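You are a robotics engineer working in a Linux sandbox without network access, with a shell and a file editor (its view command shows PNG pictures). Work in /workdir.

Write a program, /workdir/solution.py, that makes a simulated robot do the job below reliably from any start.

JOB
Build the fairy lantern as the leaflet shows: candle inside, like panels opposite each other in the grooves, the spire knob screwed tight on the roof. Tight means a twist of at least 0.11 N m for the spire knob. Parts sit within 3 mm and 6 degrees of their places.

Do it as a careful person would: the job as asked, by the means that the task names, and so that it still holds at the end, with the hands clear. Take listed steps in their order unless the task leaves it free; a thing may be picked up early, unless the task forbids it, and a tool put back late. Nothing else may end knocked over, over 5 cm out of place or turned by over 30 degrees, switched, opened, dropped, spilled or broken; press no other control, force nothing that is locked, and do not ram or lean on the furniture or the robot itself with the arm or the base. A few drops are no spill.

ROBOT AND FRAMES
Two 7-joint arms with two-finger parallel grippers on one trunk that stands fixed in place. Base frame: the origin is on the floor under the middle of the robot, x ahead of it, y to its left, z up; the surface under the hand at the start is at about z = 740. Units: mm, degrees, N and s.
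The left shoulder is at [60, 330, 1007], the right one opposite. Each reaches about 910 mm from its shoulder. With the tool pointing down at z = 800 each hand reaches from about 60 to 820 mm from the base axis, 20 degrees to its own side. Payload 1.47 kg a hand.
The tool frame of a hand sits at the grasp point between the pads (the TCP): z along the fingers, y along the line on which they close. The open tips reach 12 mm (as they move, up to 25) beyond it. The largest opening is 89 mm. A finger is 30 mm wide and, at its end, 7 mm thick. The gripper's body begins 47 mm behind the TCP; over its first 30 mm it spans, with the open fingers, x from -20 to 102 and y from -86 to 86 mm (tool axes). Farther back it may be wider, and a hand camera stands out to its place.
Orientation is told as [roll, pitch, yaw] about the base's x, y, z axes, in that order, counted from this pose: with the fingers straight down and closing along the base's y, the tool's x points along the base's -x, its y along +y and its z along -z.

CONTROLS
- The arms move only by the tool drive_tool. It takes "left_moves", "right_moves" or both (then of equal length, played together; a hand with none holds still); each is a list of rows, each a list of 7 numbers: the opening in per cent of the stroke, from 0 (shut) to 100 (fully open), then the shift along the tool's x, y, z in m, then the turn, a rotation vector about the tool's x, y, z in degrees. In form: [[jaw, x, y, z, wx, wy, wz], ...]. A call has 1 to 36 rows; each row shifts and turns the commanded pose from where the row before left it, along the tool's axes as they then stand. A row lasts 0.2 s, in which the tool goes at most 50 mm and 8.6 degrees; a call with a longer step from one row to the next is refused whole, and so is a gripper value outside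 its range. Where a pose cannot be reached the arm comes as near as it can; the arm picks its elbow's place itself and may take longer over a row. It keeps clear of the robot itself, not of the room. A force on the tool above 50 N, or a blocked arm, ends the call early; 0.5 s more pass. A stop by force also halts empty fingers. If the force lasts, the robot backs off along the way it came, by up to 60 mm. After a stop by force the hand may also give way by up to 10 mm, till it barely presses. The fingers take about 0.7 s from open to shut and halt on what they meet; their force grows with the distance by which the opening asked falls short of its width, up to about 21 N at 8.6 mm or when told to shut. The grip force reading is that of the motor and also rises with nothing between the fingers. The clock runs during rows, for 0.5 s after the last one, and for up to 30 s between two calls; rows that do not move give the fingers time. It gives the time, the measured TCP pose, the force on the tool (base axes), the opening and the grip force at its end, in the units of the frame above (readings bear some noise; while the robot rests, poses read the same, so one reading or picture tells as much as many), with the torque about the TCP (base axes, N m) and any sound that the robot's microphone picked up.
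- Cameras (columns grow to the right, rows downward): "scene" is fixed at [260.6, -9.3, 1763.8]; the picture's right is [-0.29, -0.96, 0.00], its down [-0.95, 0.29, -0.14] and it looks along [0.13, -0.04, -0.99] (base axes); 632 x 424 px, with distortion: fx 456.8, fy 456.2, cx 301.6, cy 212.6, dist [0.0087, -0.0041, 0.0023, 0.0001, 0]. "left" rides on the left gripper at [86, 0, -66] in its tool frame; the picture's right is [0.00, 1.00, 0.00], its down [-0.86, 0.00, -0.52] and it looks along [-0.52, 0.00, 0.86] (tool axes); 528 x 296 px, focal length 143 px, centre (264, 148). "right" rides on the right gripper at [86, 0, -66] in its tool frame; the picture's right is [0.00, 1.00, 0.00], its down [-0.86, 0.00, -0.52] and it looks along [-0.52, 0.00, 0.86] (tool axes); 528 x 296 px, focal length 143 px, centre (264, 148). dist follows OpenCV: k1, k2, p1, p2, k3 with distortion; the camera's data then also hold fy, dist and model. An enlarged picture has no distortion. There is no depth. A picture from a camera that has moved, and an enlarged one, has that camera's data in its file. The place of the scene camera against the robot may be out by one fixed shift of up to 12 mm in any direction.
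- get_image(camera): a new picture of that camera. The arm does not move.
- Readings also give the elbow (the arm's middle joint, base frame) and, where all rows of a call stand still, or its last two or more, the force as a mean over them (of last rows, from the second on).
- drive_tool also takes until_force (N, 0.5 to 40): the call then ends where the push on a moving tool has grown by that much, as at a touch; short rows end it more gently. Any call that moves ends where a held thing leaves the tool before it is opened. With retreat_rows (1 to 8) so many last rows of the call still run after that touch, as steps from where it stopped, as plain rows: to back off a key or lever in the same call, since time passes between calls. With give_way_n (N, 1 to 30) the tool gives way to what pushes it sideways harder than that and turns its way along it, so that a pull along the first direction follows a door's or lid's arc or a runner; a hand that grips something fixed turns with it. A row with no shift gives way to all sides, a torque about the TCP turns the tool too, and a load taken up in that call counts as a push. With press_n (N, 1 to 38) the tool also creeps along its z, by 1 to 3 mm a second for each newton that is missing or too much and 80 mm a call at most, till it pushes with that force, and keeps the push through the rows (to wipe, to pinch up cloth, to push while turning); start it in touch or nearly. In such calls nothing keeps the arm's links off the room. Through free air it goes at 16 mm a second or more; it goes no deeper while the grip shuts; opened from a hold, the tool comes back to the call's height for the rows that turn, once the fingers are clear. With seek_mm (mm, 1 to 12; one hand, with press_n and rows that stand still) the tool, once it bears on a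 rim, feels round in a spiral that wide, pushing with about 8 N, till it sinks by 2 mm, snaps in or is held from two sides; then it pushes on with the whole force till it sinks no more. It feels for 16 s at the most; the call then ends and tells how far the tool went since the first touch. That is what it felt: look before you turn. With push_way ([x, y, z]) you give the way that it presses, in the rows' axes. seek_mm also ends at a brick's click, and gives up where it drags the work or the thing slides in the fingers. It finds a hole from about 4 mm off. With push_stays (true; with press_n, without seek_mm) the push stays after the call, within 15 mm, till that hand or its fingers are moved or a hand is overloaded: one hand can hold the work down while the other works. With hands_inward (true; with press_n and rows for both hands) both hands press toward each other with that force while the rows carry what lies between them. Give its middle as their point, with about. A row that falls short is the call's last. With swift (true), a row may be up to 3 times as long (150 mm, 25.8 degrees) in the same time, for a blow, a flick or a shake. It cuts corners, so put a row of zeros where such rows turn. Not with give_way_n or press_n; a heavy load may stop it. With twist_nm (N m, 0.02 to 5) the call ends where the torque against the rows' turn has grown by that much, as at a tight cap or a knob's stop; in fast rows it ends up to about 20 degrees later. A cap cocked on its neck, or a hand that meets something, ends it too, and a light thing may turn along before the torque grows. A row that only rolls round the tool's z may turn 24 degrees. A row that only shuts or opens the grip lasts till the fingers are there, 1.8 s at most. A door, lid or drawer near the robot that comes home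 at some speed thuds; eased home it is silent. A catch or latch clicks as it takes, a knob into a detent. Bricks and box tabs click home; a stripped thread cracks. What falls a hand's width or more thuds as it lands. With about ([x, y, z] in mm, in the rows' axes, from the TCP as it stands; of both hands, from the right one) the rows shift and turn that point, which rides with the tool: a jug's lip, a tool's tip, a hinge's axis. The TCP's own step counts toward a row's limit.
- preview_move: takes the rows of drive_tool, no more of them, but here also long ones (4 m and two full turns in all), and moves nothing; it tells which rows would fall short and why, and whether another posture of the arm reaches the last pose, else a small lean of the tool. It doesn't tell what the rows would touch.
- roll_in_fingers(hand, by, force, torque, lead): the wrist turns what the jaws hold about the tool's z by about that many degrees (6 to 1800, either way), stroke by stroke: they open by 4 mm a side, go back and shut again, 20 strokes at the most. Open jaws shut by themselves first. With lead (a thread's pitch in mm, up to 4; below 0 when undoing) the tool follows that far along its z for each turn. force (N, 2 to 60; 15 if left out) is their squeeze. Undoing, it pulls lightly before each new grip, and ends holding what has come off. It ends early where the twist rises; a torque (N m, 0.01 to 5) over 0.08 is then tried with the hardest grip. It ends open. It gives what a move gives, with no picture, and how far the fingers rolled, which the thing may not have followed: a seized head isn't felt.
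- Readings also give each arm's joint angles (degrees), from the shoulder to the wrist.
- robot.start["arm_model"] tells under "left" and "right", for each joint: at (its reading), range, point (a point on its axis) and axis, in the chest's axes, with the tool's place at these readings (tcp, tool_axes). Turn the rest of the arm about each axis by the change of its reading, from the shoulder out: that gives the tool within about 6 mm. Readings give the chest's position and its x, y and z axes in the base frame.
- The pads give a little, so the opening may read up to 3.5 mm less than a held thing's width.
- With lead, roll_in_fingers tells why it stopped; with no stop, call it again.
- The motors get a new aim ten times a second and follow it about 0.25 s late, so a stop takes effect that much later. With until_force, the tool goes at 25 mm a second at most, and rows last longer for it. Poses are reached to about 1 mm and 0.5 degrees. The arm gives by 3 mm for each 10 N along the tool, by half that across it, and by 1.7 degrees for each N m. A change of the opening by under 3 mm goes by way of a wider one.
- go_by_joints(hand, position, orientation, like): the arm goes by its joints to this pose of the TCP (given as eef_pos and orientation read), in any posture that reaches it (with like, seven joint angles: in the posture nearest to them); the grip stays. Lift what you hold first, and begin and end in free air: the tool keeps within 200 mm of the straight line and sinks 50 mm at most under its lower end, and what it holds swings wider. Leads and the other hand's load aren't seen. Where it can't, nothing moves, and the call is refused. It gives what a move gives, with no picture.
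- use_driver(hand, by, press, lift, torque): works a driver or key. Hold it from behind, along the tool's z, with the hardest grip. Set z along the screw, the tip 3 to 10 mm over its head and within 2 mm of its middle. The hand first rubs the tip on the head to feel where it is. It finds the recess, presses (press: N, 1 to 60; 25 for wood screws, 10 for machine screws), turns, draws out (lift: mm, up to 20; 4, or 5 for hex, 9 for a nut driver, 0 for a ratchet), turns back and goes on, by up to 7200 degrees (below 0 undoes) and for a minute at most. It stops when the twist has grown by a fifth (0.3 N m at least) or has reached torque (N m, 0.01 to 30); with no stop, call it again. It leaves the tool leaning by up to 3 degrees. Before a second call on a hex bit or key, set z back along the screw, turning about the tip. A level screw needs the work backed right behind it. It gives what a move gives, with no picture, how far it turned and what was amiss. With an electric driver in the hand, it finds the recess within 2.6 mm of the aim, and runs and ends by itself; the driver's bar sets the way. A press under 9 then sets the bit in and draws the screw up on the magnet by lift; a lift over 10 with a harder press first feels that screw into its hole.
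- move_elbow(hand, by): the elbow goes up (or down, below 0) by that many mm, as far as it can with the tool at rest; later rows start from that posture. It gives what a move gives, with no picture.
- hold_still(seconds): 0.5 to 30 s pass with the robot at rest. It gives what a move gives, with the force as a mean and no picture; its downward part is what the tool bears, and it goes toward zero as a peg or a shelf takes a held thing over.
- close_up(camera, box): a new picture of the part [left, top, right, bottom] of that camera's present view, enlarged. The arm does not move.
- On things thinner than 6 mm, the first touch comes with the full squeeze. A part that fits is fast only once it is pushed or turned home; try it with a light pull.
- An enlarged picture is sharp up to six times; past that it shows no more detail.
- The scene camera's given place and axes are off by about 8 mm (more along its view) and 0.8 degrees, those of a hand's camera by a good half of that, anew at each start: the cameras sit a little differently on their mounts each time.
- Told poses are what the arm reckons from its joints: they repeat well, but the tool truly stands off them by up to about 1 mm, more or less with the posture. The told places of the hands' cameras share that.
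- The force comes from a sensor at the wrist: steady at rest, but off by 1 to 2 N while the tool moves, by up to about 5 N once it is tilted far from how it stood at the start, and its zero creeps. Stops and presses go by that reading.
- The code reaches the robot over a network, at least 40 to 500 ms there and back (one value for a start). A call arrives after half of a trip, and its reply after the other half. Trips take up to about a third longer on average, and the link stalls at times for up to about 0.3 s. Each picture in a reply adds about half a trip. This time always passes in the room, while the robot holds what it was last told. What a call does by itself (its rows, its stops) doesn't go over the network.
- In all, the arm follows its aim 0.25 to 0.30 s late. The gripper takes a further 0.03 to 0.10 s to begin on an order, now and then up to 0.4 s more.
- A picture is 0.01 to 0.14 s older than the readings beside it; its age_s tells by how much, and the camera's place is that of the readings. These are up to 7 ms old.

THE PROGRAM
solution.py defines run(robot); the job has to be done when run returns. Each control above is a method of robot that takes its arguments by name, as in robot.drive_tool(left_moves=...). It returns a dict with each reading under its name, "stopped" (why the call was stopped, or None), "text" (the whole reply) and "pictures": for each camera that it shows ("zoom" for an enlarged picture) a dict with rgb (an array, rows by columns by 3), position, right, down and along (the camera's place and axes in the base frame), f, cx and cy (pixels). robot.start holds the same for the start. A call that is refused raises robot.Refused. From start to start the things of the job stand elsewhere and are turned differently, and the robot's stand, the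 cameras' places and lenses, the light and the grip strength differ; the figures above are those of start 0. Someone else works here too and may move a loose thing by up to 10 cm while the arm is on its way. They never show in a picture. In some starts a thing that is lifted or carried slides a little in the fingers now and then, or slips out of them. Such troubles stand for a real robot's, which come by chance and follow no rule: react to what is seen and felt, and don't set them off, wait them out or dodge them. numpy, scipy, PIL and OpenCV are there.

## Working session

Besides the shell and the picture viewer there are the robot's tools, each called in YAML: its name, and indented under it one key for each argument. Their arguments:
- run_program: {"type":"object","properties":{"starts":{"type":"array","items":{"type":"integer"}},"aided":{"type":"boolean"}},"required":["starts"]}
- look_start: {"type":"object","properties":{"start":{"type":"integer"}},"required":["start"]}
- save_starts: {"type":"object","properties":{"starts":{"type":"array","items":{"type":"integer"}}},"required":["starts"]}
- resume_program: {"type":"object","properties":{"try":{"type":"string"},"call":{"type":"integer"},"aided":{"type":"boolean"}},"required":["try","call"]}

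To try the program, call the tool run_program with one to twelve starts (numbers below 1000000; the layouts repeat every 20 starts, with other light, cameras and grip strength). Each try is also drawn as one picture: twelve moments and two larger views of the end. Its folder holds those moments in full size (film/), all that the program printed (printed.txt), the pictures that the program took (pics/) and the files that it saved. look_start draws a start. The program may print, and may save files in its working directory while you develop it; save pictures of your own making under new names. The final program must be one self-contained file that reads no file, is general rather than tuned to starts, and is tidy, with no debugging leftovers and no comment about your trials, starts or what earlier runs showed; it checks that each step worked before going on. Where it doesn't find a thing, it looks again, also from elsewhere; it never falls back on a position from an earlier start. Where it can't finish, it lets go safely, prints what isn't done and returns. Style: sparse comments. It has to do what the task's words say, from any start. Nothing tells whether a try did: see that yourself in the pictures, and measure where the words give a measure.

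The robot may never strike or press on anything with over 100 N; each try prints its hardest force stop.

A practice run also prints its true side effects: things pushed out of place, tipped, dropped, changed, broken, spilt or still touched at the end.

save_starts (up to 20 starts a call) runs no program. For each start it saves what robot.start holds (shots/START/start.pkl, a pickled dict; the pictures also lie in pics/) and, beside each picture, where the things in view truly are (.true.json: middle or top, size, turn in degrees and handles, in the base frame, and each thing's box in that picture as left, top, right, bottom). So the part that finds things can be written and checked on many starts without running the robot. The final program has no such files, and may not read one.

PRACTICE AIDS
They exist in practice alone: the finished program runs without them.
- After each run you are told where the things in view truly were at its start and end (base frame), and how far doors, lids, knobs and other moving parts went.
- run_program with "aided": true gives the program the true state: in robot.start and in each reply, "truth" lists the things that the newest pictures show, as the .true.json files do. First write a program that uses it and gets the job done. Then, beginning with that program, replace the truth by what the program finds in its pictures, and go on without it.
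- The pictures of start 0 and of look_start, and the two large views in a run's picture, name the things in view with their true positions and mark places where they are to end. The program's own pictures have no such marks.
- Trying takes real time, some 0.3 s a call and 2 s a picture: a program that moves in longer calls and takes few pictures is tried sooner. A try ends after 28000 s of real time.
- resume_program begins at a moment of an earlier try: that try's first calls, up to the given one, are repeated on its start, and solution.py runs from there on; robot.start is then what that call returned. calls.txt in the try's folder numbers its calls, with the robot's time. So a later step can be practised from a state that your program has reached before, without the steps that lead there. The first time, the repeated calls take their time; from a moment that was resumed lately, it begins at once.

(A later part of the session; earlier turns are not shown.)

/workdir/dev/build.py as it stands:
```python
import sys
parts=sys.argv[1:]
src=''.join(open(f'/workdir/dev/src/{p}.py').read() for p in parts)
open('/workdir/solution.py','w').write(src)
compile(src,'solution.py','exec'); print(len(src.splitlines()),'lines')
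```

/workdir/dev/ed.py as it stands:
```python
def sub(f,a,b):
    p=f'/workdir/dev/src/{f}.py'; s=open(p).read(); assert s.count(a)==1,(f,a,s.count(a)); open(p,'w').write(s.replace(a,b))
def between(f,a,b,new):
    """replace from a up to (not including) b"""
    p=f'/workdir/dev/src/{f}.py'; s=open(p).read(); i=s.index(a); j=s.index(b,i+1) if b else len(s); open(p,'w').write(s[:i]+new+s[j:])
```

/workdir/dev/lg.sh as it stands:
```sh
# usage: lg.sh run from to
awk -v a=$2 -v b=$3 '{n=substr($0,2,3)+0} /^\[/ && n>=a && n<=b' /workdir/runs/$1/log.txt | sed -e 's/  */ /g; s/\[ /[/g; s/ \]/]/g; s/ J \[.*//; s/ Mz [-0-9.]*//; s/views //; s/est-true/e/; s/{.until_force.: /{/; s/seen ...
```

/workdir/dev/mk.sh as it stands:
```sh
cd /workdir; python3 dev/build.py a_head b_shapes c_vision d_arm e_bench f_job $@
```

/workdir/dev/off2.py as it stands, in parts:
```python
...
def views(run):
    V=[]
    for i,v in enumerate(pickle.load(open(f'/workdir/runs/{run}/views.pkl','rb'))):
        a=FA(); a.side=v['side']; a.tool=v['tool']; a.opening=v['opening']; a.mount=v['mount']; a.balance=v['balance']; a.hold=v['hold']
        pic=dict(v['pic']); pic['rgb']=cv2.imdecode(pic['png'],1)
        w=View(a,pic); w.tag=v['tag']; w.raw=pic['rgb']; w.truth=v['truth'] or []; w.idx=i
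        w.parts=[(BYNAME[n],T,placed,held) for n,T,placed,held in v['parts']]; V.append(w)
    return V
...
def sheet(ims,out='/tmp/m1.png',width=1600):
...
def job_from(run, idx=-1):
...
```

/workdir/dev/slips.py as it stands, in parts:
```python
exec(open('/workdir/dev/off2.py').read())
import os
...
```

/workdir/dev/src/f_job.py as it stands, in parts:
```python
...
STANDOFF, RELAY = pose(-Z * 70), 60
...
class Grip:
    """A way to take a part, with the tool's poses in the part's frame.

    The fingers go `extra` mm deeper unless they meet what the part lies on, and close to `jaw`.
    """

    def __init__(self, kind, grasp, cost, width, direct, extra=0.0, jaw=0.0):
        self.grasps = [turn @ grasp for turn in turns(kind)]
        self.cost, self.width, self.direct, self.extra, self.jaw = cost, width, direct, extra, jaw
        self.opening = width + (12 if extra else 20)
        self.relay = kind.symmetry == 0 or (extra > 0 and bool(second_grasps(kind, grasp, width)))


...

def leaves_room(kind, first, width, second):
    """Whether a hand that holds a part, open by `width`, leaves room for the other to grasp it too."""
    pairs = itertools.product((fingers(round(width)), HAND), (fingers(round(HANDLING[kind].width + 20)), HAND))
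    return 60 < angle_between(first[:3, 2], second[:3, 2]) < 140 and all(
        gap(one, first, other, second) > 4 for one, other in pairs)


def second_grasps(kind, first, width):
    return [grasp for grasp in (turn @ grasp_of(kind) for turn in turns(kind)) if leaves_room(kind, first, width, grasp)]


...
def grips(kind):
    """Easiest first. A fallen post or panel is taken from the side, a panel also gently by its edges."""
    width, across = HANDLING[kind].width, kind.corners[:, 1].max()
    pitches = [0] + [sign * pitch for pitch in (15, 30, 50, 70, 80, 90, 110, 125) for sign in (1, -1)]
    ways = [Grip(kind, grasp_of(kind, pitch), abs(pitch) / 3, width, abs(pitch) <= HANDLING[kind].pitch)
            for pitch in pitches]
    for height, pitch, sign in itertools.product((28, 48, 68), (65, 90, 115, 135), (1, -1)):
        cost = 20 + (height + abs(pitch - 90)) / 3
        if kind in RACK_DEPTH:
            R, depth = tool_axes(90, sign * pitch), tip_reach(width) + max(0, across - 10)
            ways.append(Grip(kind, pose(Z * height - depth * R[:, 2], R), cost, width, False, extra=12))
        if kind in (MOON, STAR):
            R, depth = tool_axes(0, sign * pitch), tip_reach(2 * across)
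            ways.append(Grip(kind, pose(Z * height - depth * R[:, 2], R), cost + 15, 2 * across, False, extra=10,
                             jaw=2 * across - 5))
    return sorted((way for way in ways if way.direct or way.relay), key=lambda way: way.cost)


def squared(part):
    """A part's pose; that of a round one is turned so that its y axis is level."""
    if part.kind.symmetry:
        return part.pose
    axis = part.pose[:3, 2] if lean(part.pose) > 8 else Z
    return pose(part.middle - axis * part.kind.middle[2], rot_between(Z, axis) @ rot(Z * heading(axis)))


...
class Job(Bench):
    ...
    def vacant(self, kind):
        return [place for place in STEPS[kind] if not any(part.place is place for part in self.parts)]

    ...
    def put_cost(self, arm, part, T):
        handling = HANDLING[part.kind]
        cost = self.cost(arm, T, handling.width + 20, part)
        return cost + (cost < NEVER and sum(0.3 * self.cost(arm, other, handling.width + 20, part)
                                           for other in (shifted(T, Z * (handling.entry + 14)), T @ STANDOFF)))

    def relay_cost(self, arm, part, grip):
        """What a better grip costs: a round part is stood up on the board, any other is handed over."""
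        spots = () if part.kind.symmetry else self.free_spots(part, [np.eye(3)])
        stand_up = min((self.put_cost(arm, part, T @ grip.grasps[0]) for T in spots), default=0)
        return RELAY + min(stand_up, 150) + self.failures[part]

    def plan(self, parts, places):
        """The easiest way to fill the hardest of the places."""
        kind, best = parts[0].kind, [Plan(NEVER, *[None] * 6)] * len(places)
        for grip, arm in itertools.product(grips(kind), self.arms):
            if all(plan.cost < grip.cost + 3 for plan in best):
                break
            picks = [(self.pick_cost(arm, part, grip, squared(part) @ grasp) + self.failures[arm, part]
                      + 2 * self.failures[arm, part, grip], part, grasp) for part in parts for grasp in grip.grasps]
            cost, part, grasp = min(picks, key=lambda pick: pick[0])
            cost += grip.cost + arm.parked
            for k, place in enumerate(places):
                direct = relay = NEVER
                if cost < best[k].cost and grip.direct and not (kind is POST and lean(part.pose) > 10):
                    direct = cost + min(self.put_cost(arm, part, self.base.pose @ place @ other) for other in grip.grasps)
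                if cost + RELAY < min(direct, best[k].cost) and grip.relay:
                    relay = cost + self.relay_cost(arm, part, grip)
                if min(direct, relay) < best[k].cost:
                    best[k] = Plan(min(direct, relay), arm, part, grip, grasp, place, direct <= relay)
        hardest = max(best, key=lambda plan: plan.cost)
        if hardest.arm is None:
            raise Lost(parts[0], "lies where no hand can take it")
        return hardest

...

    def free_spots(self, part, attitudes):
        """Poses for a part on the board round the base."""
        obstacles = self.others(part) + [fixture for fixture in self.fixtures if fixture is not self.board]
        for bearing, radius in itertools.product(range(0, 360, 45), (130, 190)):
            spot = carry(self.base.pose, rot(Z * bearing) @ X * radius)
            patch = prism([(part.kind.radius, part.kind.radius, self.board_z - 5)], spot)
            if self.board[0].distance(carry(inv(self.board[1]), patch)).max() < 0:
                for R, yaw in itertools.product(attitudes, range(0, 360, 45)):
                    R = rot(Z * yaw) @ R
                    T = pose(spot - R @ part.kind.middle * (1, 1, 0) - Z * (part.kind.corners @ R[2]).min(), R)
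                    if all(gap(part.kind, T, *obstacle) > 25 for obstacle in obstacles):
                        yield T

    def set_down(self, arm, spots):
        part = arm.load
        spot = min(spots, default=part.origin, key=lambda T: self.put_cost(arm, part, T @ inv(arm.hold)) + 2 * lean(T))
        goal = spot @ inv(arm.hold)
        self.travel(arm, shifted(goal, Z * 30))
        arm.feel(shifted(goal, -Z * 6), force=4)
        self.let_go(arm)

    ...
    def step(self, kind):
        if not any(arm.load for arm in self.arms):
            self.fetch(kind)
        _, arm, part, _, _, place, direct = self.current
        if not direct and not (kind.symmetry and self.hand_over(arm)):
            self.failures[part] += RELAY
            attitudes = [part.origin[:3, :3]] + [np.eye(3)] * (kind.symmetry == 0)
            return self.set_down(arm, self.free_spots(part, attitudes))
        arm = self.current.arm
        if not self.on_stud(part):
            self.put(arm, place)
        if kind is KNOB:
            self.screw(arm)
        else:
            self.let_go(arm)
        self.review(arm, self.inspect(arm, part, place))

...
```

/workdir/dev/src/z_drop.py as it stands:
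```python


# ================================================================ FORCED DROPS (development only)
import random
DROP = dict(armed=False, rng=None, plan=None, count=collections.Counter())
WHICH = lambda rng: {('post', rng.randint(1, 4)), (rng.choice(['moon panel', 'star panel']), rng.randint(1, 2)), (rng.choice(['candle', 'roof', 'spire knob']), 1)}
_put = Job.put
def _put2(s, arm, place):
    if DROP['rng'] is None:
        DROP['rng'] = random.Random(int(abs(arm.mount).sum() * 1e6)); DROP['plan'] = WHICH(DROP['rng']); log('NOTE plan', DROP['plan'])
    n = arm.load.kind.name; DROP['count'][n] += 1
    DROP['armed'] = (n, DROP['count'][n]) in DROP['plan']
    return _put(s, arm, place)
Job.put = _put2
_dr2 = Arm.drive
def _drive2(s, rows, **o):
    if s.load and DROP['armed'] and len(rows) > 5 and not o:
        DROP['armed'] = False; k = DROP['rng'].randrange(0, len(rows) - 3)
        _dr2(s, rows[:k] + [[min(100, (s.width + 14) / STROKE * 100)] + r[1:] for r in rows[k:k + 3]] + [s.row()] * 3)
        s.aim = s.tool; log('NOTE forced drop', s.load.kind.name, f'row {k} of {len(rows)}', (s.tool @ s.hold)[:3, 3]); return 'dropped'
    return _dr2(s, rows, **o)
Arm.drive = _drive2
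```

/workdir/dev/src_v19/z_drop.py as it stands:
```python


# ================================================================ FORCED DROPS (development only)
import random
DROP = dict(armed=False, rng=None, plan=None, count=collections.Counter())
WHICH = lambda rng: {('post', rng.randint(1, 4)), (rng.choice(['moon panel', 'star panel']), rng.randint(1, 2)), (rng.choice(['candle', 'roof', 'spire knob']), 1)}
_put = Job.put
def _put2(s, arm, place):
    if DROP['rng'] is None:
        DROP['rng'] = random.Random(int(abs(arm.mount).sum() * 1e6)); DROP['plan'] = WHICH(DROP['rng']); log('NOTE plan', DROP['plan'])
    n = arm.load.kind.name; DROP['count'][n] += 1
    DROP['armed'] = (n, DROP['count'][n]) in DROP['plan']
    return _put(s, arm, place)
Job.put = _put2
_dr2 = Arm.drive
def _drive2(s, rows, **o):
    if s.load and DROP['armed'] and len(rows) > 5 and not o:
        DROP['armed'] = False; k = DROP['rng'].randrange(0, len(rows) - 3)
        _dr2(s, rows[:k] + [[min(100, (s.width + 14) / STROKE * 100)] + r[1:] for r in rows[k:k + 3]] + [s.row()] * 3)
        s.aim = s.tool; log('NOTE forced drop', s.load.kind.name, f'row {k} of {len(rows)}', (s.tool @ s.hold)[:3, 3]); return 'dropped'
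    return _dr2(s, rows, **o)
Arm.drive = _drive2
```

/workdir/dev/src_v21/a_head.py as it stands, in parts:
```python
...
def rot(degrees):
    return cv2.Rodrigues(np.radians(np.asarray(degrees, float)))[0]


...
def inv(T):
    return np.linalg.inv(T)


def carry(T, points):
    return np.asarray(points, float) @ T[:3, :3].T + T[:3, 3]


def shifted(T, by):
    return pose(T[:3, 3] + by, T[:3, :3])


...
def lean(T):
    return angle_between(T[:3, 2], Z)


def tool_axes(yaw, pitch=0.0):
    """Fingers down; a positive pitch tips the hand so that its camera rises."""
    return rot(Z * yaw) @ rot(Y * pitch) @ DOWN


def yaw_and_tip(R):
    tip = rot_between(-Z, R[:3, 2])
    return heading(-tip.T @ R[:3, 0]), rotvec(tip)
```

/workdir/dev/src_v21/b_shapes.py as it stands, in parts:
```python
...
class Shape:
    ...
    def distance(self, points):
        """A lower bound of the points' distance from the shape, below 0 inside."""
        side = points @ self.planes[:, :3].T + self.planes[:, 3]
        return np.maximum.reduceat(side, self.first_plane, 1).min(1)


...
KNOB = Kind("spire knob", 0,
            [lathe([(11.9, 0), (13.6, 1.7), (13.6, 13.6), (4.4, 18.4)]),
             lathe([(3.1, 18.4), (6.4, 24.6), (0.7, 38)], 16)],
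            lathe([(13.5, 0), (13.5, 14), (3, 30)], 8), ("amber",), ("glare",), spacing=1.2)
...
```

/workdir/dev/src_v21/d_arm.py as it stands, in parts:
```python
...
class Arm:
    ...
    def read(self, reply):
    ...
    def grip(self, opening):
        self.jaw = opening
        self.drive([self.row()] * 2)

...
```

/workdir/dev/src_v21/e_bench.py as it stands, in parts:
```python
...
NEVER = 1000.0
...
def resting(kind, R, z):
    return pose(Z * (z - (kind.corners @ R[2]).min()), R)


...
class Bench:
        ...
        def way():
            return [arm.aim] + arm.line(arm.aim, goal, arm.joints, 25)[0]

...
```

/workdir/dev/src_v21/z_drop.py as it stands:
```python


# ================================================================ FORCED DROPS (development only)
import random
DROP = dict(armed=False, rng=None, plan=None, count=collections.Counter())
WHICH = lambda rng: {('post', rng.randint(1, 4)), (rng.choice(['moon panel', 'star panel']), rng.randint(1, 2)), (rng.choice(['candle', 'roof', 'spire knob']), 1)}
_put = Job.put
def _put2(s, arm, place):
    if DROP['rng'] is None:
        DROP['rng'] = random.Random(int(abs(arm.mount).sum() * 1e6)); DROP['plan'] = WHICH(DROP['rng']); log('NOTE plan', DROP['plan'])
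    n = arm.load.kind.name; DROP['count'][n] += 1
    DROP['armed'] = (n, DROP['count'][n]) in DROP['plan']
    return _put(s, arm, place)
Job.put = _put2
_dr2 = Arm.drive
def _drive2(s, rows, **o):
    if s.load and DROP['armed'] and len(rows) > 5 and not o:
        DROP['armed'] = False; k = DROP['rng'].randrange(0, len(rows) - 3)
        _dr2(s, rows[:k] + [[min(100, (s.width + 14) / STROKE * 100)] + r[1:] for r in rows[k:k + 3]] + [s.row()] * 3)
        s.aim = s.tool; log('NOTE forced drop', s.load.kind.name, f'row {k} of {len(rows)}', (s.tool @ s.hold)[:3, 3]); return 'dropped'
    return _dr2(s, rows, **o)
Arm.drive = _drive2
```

```bash
cd /workdir; cat > /tmp/e1.py <<'EOF'
exec(open('/workdir/dev/ed.py').read())
between('f_job', '    def relay_cost(self, arm, part, grip):', '    def plan(self, parts, places):', '''    def relay_cost(self, arm, part, grip):
        """What a better grip costs: a round part is stood up on the board, any other is handed over."""
        grasp = grip.grasps[0]
        costs = [0] if part.kind.symmetry else (self.put_cost(arm, part, T @ grasp) for T in self.free_spots(part, grasp))
        return grip.relay + min(costs, default=NEVER) + self.failures[part]

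''')
sub('f_job', "if cost + RELAY < min(direct, best[k].cost) and grip.relay:", "if cost + grip.relay < min(direct, best[k].cost):")
sub('f_job', '''        self.relay = kind.symmetry == 0 or (extra > 0 and bool(second_grasps(kind, grasp, width)))
''', '''        if kind.symmetry:
            self.relay = RELAY if extra and second_grasps(kind, grasp, width) else NEVER
        else:
            self.relay = RELAY + 2 * lean(standing(grasp))
''')
sub('f_job', '''    The fingers go `extra` mm deeper unless they meet what the part lies on, and close to `jaw`.
''', '''    The fingers go `extra` mm deeper unless they meet what the part lies on, and close to `jaw`.
    `relay` is the least cost of getting a better grip from this one.
''')
sub('f_job', '''def leaves_room(kind, first, width, second):''', '''def standing(grasp):
    """The attitude nearest to upright in which a part so grasped gets down to the board."""
    pitch = np.degrees(np.arctan2(grasp[2, 0], -grasp[2, 2]))
    return tool_axes(0, np.clip(pitch, -30, 78)) @ grasp[:3, :3].T


def leaves_room(kind, first, width, second):''')
sub('f_job', "if way.direct or way.relay)", "if way.direct or way.relay < NEVER)")
sub('f_job', '''    def free_spots(self, part, attitudes):
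        """Poses for a part on the board round the base."""
''', '''    def free_spots(self, part, grasp):
        """Poses for a part on the board round the base: standing if it is round, or as it lay."""
        attitude = part.origin[:3, :3] if part.kind.symmetry else standing(grasp)
''')
sub('f_job', '''                for R, yaw in itertools.product(attitudes, range(0, 360, 45)):
                    R = rot(Z * yaw) @ R
''', '''                for R in (rot(Z * yaw) @ attitude for yaw in range(0, 360, 45)):
''')
sub('f_job', "key=lambda T: self.put_cost(arm, part, T @ inv(arm.hold)) + 2 * lean(T))", "key=lambda T: self.put_cost(arm, part, T @ inv(arm.hold)))")
sub('f_job', '''            attitudes = [part.origin[:3, :3]] + [np.eye(3)] * (kind.symmetry == 0)
            return self.set_down(arm, self.free_spots(part, attitudes))
''', '''            return self.set_down(arm, self.free_spots(part, inv(arm.hold)))
''')
EOF
python3 /tmp/e1.py; cat > /tmp/t1.py <<'EOF'
exec(open('/workdir/dev/off2.py').read())
J,V=job_from('020_start400',39)
for a in J.arms: a.parked=True
kn=[p for p in J.parts if p.kind is KNOB][0]
def show():
    t=time.time()
    try: p=J.plan([kn],J.vacant(KNOB))
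    except Trouble as e: print(e); return
    T=squared(kn)@p.grasp
    pitch=np.degrees(np.arctan2(p.grasp[2,0],-p.grasp[2,2]))
    best=min(((J.put_cost(p.arm,kn,S@p.grasp),S) for S in J.free_spots(kn,p.grasp)),key=lambda e:e[0])
    print(kn.middle, round(lean(kn.pose)), round(p.cost), p.arm.side, round(pitch), p.direct, 'tool', yaw_and_tip(T), '| down', round(best[0]), best[1][:3,3], round(lean(best[1])), f'{time.time()-t:.1f}s')
show()
rng=np.random.default_rng(0)
for i in range(12):
    tilt=rng.choice([90,118]); R=rot(Z*rng.uniform(0,360))@rot(X*tilt)
    xy=(rng.uniform(300,620),rng.uniform(-400,400))
    z=751 if J.board[0].distance(carry(inv(J.board[1]),[(*xy,748)]))[0]<0 else 740
    kn.pose=shifted(resting(KNOB,R,z),(*xy,0)); show()
EOF
python3 /tmp/t1.py
```

```text
[ 489.8 -198.5  760.6] 118 245 right 110 False tool (np.float64(-118.78249911964375), array([-6.7,  3.7,  0. ])) | down 60 [300.3 119.9 757.4] 32 2.0s
[ 329.8 -384.7  749.5] 118 195 right 90 False tool (np.float64(-172.8767830450067), array([-3.5, 27.8,  0. ])) | down 63 [306.4 119.9 753.6] 12 1.1s
[576.6  78.8 760.5] 118 347 right -110 False tool (np.float64(-157.22271388790193), array([ 3.1, -7.4,  0. ])) | down 19 [ 323.3 -162.1  764.3] 80 1.6s
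a spire knob lies where no hand can take it
[ 574.7 -389.9  749.5] 118 212 right 90 False tool (np.float64(90.98586006125332), array([28. ,  0.5,  0. ])) | down 63 [306.4 119.9 753.6] 12 1.1s
[591.2  25.6 760.5] 118 373 right 125 False tool (np.float64(153.23602341692123), array([-3.2, -6.3,  0. ])) | down 62 [296.5 119.9 759.9] 47 2.8s
[ 451.2 -372.2  749.5] 118 196 right 90 False tool (np.float64(-162.10371940654147), array([-8.6, 26.6,  0. ])) | down 63 [306.4 119.9 753.6] 12 1.0s
[490.4 101.4 764.6] 90 196 right 70 False tool (np.float64(-28.57521071029308), array([ -9.6, -17.6,   0. ])) | down 53 [310.4 119.9 751.1] 0 1.2s
[631.8 398.8 753.6] 90 318 left -90 False tool (np.float64(48.12391953427802), array([0., 0., 0.])) | down 17 [298.1 -14.5 762.1] 60 4.2s
[504.9 -77.7 764.6] 90 427 right -125 False tool (np.float64(144.16533945641388), array([20.5, 28.4,  0. ])) | down 27 [ 323.4 -162.2  765.9] 95 1.3s
[543.5   9.2 760.5] 118 319 right 90 False tool (np.float64(138.63474180806801), array([18.5, 21. ,  0. ])) | down 63 [306.4 119.9 753.6] 12 1.3s
[586.3 366.2 753.6] 90 173 left 70 False tool (np.float64(-95.09927082055594), array([-19.9,   1.8,   0. ])) | down 52 [ 444.4 -144.6  751.1] 0 3.5s
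[ 497.7 -130.6  764.6] 90 257 right 110 False tool (np.float64(-141.1937291847347), array([ 12.5, -15.6,   0. ])) | down 60 [300.3 119.9 757.4] 32 1.8s
```

```bash
cd /workdir; head -3 runs/020_start400/calls.txt | cut -c1-150; wc -l runs/020_start400/calls.txt; sed -n 62,72p runs/020_start400/log.txt | cut -c1-170; awk '$0 ~ /t=? ?9[0-6][0-9]/' runs/020_start400/calls.txt | head -40 | cut -c1-120
```

```text
1 1.2 s drive_tool
2 4.4 s go_by_joints
3 5.9 s drive_tool
1484 runs/020_start400/calls.txt
[118   898] plan spire knob cost 20.9 right at [ 474.6 -333.   770.4] pitch 0 w 27 -> [  0.   0. 180.] 
[120   903]    fit spire knob views [31, 32, 33] sc 0.75 [76 78 73] seen 306 moved [ 0.  -0.1 -0.  -0.  -0.1 -0. ] [ 474.7 -333.1  770.4] lean 0.1 yaw -0.0 | est-true [-0
[123   910] seize right tcp [ 475.  -332.8  778.2] yaw -90 tip [0.1 0.1] w 26.7 F [ 0.1 -0.3 -0.5] Mz -0.02 J [  4  10  -4 140   2  30 -92] 
[125   915] STOP drive_tool stopped in row 14 (right hand): the held thing left the tool; the commanded pose is now the measured one
[125   915] SOUND ['heard: thud']
[125   915] TROUBLE in cross : a spire knob slipped out of the fingers
[133   928] find_again [ 489.9 -198.1  760.3] lean 113.6 yaw -44.6 | est-true [-0.1  0.9 -0.7] tilt 118 yaw -30.0 cpu 11.5
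[133   928] plan spire knob cost 116.5 left at [ 489.9 -198.1  760.3] pitch -110 w 27 relay -> [  0.   0. 180.] 
[141   962]    fit spire knob views [37, 38] sc 0.76 [77 81] seen 243 moved [-0.  -0.1 -0.4 -2.5  3.5 -0. ] [ 489.8 -198.5  760.6] lean 117.7 yaw -48.2 | est-true [-0.2  
[141   962] plan spire knob cost 117.8 left at [ 489.8 -198.5  760.6] pitch -110 w 27 relay -> [  0.   0. 180.] 
[143   967]    fit spire knob views [37, 38, 39] sc 0.78 [77 81 80] seen 357 moved [ 0.1 -0.2  0.  -0.2  0.  -0. ] [ 489.9 -198.5  760.5] lean 117.7 yaw -118.8 | est-true
```

```bash
cd /workdir; sed -n 383,410p runs/020_start400/calls.txt | tr '\n' ';'; echo "020_start400 37" > dev/cont.txt; sh dev/mk.sh z_debug z_resume z_cont
```

```text
383 903.0 s drive_tool;384 903.3 s close_up;385 904.6 s drive_tool;386 907.9 s drive_tool;387 909.6 s drive_tool;388 911.3 s drive_tool;389 914.9 s drive_tool;390 917.7 s drive_tool;391 918.0 s close_up;392 921.5 s drive_tool;393 921.8 s close_up;394 923.2 s drive_tool;395 926.5 s go_by_joints;396 928.3 s drive_tool;397 928.6 s close_up;398 942.2 s drive_tool;399 945.7 s go_by_joints;400 947.1 s drive_tool;401 951.4 s go_by_joints;402 953.3 s drive_tool;403 953.7 s close_up;404 962.0 s drive_tool;405 962.4 s close_up;406 966.9 s drive_tool;407 967.2 s close_up;408 968.5 s drive_tool;409 972.0 s drive_tool;410 973.8 s drive_tool;1660 lines
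```

resume_program:
  try: "020_start400"
  call: 403
  aided: true

```text
start 400: the program ran to its end; ended at 1266 s after 95 calls; force stops 0; side effects: none; picture: runs/022_start400/film.png
truly, at the start (base frame, mm): electric candle middle [289.0, -199.0, 777.0], turned -52.0 degrees; grooved post middle [330.0, 145.0, 813.0], turned -90.0 degrees; grooved post middle [400.0, 145.0, 813.0], turned -90.0 degrees; grooved post middle [470.0, 145.0, 813.0], turned -90.0 degrees; grooved post middle [540.0, 145.0, 813.0], turned -90.0 degrees; moon panel middle [327.0, 247.0, 803.0], turned -90.0 degrees; star panel middle [397.0, 247.0, 803.0], turned -90.0 degrees; moon panel middle [537.0, 247.0, 803.0], turned -90.0 degrees; star panel middle [467.0, 247.0, 803.0], turned -90.0 degrees; lantern roof middle [531.0, -205.0, 785.0], turned 75.0 degrees; spire knob middle [475.0, -333.0, 770.0], turned -38.0 degrees; lantern base middle [445.0, -15.0, 761.0], turned -90.0 degrees; lantern project board middle [435.0, -15.0, 754.0], turned -90.0 degrees; purple t-shirt middle [625.0, 494.0, 775.0], its own corners (two of the hem, then the upper outer ends) [[668.0, 494.0, 745.0], [625.0, 510.0, 745.0], [576.0, 574.0, 745.0], [636.0, 388.0, 747.0]], the middle of its top edge [575.0, 469.0, 745.0], 20% lying open; shirt basket middle [620.0, 490.0, 765.0], turned -90.0 degrees; lantern leaflet middle [774.0, 67.0, 873.0], turned -82.0 degrees
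truly, at the end (base frame, mm): electric candle middle [446.0, -15.0, 791.0], turned -80.0 degrees; grooved post middle [489.0, 28.0, 821.0], turned -90.0 degrees; grooved post middle [402.0, -58.0, 821.0], turned 1.0 degrees; grooved post middle [488.0, -58.0, 821.0], turned 90.0 degrees; grooved post middle [403.0, 29.0, 821.0], turned -90.0 degrees; moon panel middle [489.0, -15.0, 820.0], turned 90.0 degrees; star panel middle [446.0, 28.0, 820.0], turned 0.0 degrees; moon panel middle [402.0, -14.0, 820.0], turned -90.0 degrees; star panel middle [444.0, -58.0, 820.0], turned 0.0 degrees; lantern roof middle [445.0, -15.0, 905.0], turned -91.0 degrees; spire knob middle [445.0, -15.0, 950.0], turned 60.0 degrees; green t-shirt middle [615.0, -524.0, 775.0], its own corners (two of the hem, then the upper outer ends) [[572.0, -524.0, 745.0], [615.0, -540.0, 745.0], [664.0, -604.0, 745.0], [604.0, -418.0, 747.0]], the middle of its top edge [665.0, -499.0, 745.0], 20% lying open; shirt basket middle [620.0, -520.0, 765.0], turned -90.0 degrees; purple t-shirt middle [625.0, 494.0, 775.0], its own corners (two of the hem, then the upper outer ends) [[668.0, 494.0, 745.0], [625.0, 510.0, 745.0], [576.0, 574.0, 745.0], [636.0, 388.0, 747.0]], the middle of its top edge [575.0, 469.0, 745.0], 20% lying open; shirt basket middle [620.0, 490.0, 765.0], turned -90.0 degrees
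Trying again: a spire knob is not where it was.
The lantern is built.
t 1266 calls 95 cpu 13
```

```bash
cd /workdir; sh dev/lg.sh 022_start400 0 100 190 | grep -v "twist\|drive 1[0-9] {'twist" | head -60; grep twist runs/022_start400/log.txt | grep -v drive | tail -6 | cut -c1-90
```

```text
[0 0] plan spire knob cost 225.2 right at [489.9 -198.1 760.3] pitch 90 w 27 relay -> [0 0 180] 
[7 974] fit spire knob [0, 1] sc 0.03 [2 3] moved [-0.5 0.3 -0.8 0 -0.1 -0] [489 -198.5 760.7] lean 113.5 yaw -44.5 | e [43 -184.5 -195.3] tilt 0 yaw 57.0
[7 974] fit spire knob [0, 1] sc 0.03 [2 3] moved [-0.4 -0.1 -0.2 0.1 -0.3 -0] [490.2 -204.7 762.1] lean 89.9 yaw 35.6 | e [44.2 -190.7 -193.9] tilt 0 yaw 57.0
[7 974] TROUBLE in examine : a spire knob is not where it was
[13 987] find_again [444.8 -13.9 956.7] lean 0.5 yaw -0.1 | e [-1.2 0.1 0.7] tilt 0 yaw 57.0 
[13 987] plan spire knob cost 23.5 left at [444.8 -13.9 956.7] pitch 0 w 27 -> [0 0 180] 
[18 1002] fit spire knob [5, 6] sc 0.82 [85 86] moved [1 0.3 -0 -0.6 0.6 0] [445.8 -13.6 956.7] lean 0.4 yaw -0.1 | e [-0.2 0.4 0.7] tilt 0 yaw 57.0
[18 1002] plan spire knob cost 22.4 left at [445.8 -13.6 956.7] pitch 0 w 27 -> [0 0 180] 
[21 1012] fit spire knob [5, 6, 7] sc 0.84 [85 85 86] moved [-0.1 -0.3 -0.3 -0 0.1 -0] [445.7 -13.9 956.4] lean 0.1 yaw -0.0 | e [-0.3 0.1 0.4] tilt 0 yaw 57.0
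[24 1018] seize left tcp [445.6 -14 964] yaw 30 tip [-0.2 0.3] w 26.7 F [0 -0.3 -0.2]
[93 1257] fit base [8, 9] sc 0.78 [77 79] moved [0.8 0 -0.1 -0 0 -0.6] [445.4 -14.6 760.9] lean 0.0 yaw -0.6 | e [0.4 0.4 -0.1] tilt 0 yaw -90.0
[93 1257] fit spire knob [8, 9] sc 0.80 [83 85] moved [-0.2 0.1 0.1 -0 0 -0] [445.3 -14.4 950] lean 0.1 yaw -0.6 | e [0.3 0.6 -0] tilt 0 yaw 60.0
[93 1257] fit spire knob [8, 9] sc 0.81 [84 85] moved [-0.1 0.2 0.5 -0.1 0.1 0] [445.3 -14.3 950.4] lean 0.2 yaw -0.6 | e [0.3 0.7 0.4] tilt 0 yaw 60.0
[93 1257] inspect ok 
[ 70  1204] twist 0.00 left tcp [444.7 -14.4 959.2] yaw -72 tip [0.2 0.1] w 26.4 F [-0.1 -
[ 77  1232] twist 0.01 left tcp [445.1 -14.9 959.4] yaw -72 tip [0.1 0.3] w 26.4 F [-0.1 -
[ 80  1238] twist 0.09 left tcp [445.1 -15.3 959.4] yaw -128 tip [ 0.2 -0.1] w 26.1 F [-0.
[ 82  1240] twist 0.11 left tcp [445.  -15.  959.4] yaw -132 tip [ 0.1 -0.1] w 26.1 F [-0.
[ 84  1243] twist 0.17 left tcp [445.6 -15.1 959.4] yaw -136 tip [ 0.2 -0.1] w 26.1 F [-0.
[ 86  1245] twist 0.19 left tcp [445.6 -14.4 959.7] yaw -140 tip [ 0.1 -0. ] w 26.1 F [-0.
```

```bash
cd /workdir; python3 - <<'EOF'
p='/workdir/dev/src/z_drop.py'; s=open(p).read()
s=s.replace("DROP['plan'] = WHICH(DROP['rng']);", "DROP['plan'] = eval(open('/workdir/dev/drop.txt').read())(DROP['rng']);")
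open(p,'w').write(s)
EOF
echo "lambda rng: {('spire knob', k) for k in (1,2,3,4)}" > dev/drop.txt; echo "020_start400 33" > dev/cont.txt; sh dev/mk.sh z_debug z_drop z_resume z_cont
```

```text
1682 lines
```

resume_program:
  try: "020_start400"
  call: 384
  aided: true

```text
start 400: the program ran to its end; ended at 1195 s after 100 calls; force stops 0; side effects: none; picture: runs/023_start400/film.png
truly, at the start (base frame, mm): electric candle middle [289.0, -199.0, 777.0], turned -52.0 degrees; grooved post middle [330.0, 145.0, 813.0], turned -90.0 degrees; grooved post middle [400.0, 145.0, 813.0], turned -90.0 degrees; grooved post middle [470.0, 145.0, 813.0], turned -90.0 degrees; grooved post middle [540.0, 145.0, 813.0], turned -90.0 degrees; moon panel middle [327.0, 247.0, 803.0], turned -90.0 degrees; star panel middle [397.0, 247.0, 803.0], turned -90.0 degrees; moon panel middle [537.0, 247.0, 803.0], turned -90.0 degrees; star panel middle [467.0, 247.0, 803.0], turned -90.0 degrees; lantern roof middle [531.0, -205.0, 785.0], turned 75.0 degrees; spire knob middle [475.0, -333.0, 770.0], turned -38.0 degrees; lantern base middle [445.0, -15.0, 761.0], turned -90.0 degrees; lantern project board middle [435.0, -15.0, 754.0], turned -90.0 degrees; purple t-shirt middle [625.0, 494.0, 775.0], its own corners (two of the hem, then the upper outer ends) [[668.0, 494.0, 745.0], [625.0, 510.0, 745.0], [576.0, 574.0, 745.0], [636.0, 388.0, 747.0]], the middle of its top edge [575.0, 469.0, 745.0], 20% lying open; shirt basket middle [620.0, 490.0, 765.0], turned -90.0 degrees; lantern leaflet middle [774.0, 67.0, 873.0], turned -82.0 degrees
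truly, at the end (base frame, mm): electric candle middle [446.0, -14.0, 791.0], turned -80.0 degrees; grooved post middle [489.0, 28.0, 821.0], turned -90.0 degrees; grooved post middle [402.0, -58.0, 821.0], turned 0.0 degrees; grooved post middle [488.0, -58.0, 821.0], turned 90.0 degrees; grooved post middle [403.0, 28.0, 821.0], turned -90.0 degrees; moon panel middle [488.0, -15.0, 820.0], turned 90.0 degrees; star panel middle [446.0, 28.0, 820.0], turned 0.0 degrees; moon panel middle [403.0, -15.0, 820.0], turned -90.0 degrees; star panel middle [446.0, -58.0, 820.0], turned 0.0 degrees; lantern roof middle [446.0, -14.0, 905.0], turned -90.0 degrees; spire knob middle [386.0, -89.0, 761.0], turned -20.0 degrees; green t-shirt middle [615.0, -524.0, 775.0], its own corners (two of the hem, then the upper outer ends) [[572.0, -524.0, 745.0], [615.0, -540.0, 745.0], [664.0, -604.0, 745.0], [604.0, -418.0, 747.0]], the middle of its top edge [665.0, -499.0, 745.0], 20% lying open; shirt basket middle [620.0, -520.0, 765.0], turned -90.0 degrees; purple t-shirt middle [625.0, 494.0, 775.0], its own corners (two of the hem, then the upper outer ends) [[668.0, 494.0, 745.0], [625.0, 510.0, 745.0], [576.0, 574.0, 745.0], [636.0, 388.0, 747.0]], the middle of its top edge [575.0, 469.0, 745.0], 20% lying open; shirt basket middle [620.0, 490.0, 765.0], turned -90.0 degrees
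Trying again: a spire knob slipped out of the fingers.
Trying again: a spire knob lies where no hand can take it.
Trying again: a spire knob lies where no hand can take it.
Trying again: a spire knob lies where no hand can take it.
Trying again: a spire knob lies where no hand can take it.
Trying again: a spire knob lies where no hand can take it.
Trying again: a spire knob lies where no hand can take it.
Trying again: a spire knob lies where no hand can take it.
Trying again: a spire knob lies where no hand can take it.
Trying again: a spire knob lies where no hand can take it.
Trying again: a spire knob lies where no hand can take it.
Stopped a spire knob cannot be built in
t 1195 calls 100 cpu 105
```

```bash
cd /workdir; sh dev/lg.sh 023_start400 0 30 190 | head -20; cat > /tmp/t1.py <<'EOF'
exec(open('/workdir/dev/off2.py').read())
V=views('023_start400'); sheet([v.raw for v in V[-3:]])
EOF
python3 /tmp/t1.py
```

```text
[0 0] plan spire knob cost 11.0 right at [474.6 -333 770.4] pitch 0 w 27 -> [0 0 180] 
[4 912] fit spire knob [0, 1] sc 0.74 [75 79] moved [0.1 -0.3 -0.7 -0.2 0 -0] [474.7 -333.3 769.7] lean 0.2 yaw -0.0 | e [-0.3 -0.3 -0.3] tilt 0 yaw -38.0
[4 912] plan spire knob cost 11.2 right at [474.7 -333.3 769.7] pitch 0 w 27 -> [0 0 180] 
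[6 916] fit spire knob [0, 1, 2] sc 0.74 [75 79 73] moved [-0 0.1 -0 -0 -0 -0] [474.7 -333.2 769.7] lean 0.0 yaw -0.0 | e [-0.3 -0.2 -0.3] tilt 0 yaw -38.0
[9 923] seize right tcp [475.7 -333.1 777.2] yaw -90 tip [-0 -0.1] w 26.7 F [-0.2 -0.4 -0.4]
[10 925] NOTE plan {('spire knob', 1), ('spire knob', 2), ('spire knob', 3), ('spire knob', 4)}
[11 932] SOUND ['heard: thud']
[11 932] NOTE forced drop spire knob row 19 of 24 [445.2 -14.4 952.4]
[11 932] TROUBLE in cross : a spire knob slipped out of the fingers
[19 946] find_again [391.2 -90.9 771.7] lean 1.7 yaw -0.0 | e [5.2 -1.9 10.7] tilt 118 yaw -20.0 cpu 8.2
[19 946] plan spire knob cost 147.6 right at [391.2 -90.9 771.7] pitch -30 w 27 relay -> [0 0 180] cpu 3.3
[25 970] fit spire knob [6, 7] sc 0.60 [68 56] moved [-1 -0.3 0.2 0.7 -4.3 0] [390.2 -91.2 771.9] lean 6.1 yaw -0.1 | e [4.2 -2.2 10.9] tilt 118 yaw -20.0
[25 970] fit spire knob [6, 7] sc 0.70 [76 70] moved [-7.9 2 1.9 -29.4 -38.8 0] [384.4 -88.6 760.9] lean 115.4 yaw -153.8 | e [-1.6 0.4 -0.1] tilt 118 yaw -20.0
[25 970] TROUBLE in plan : a spire knob lies where no hand can take it
```

View /tmp/m1.png

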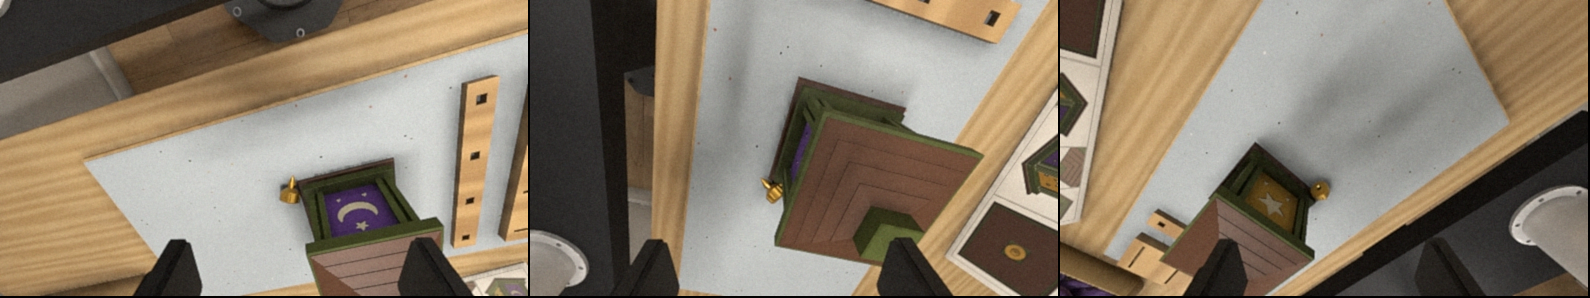

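```bash
cd /workdir; sh dev/mk.sh z_debug
```

```text
1628 lines
```

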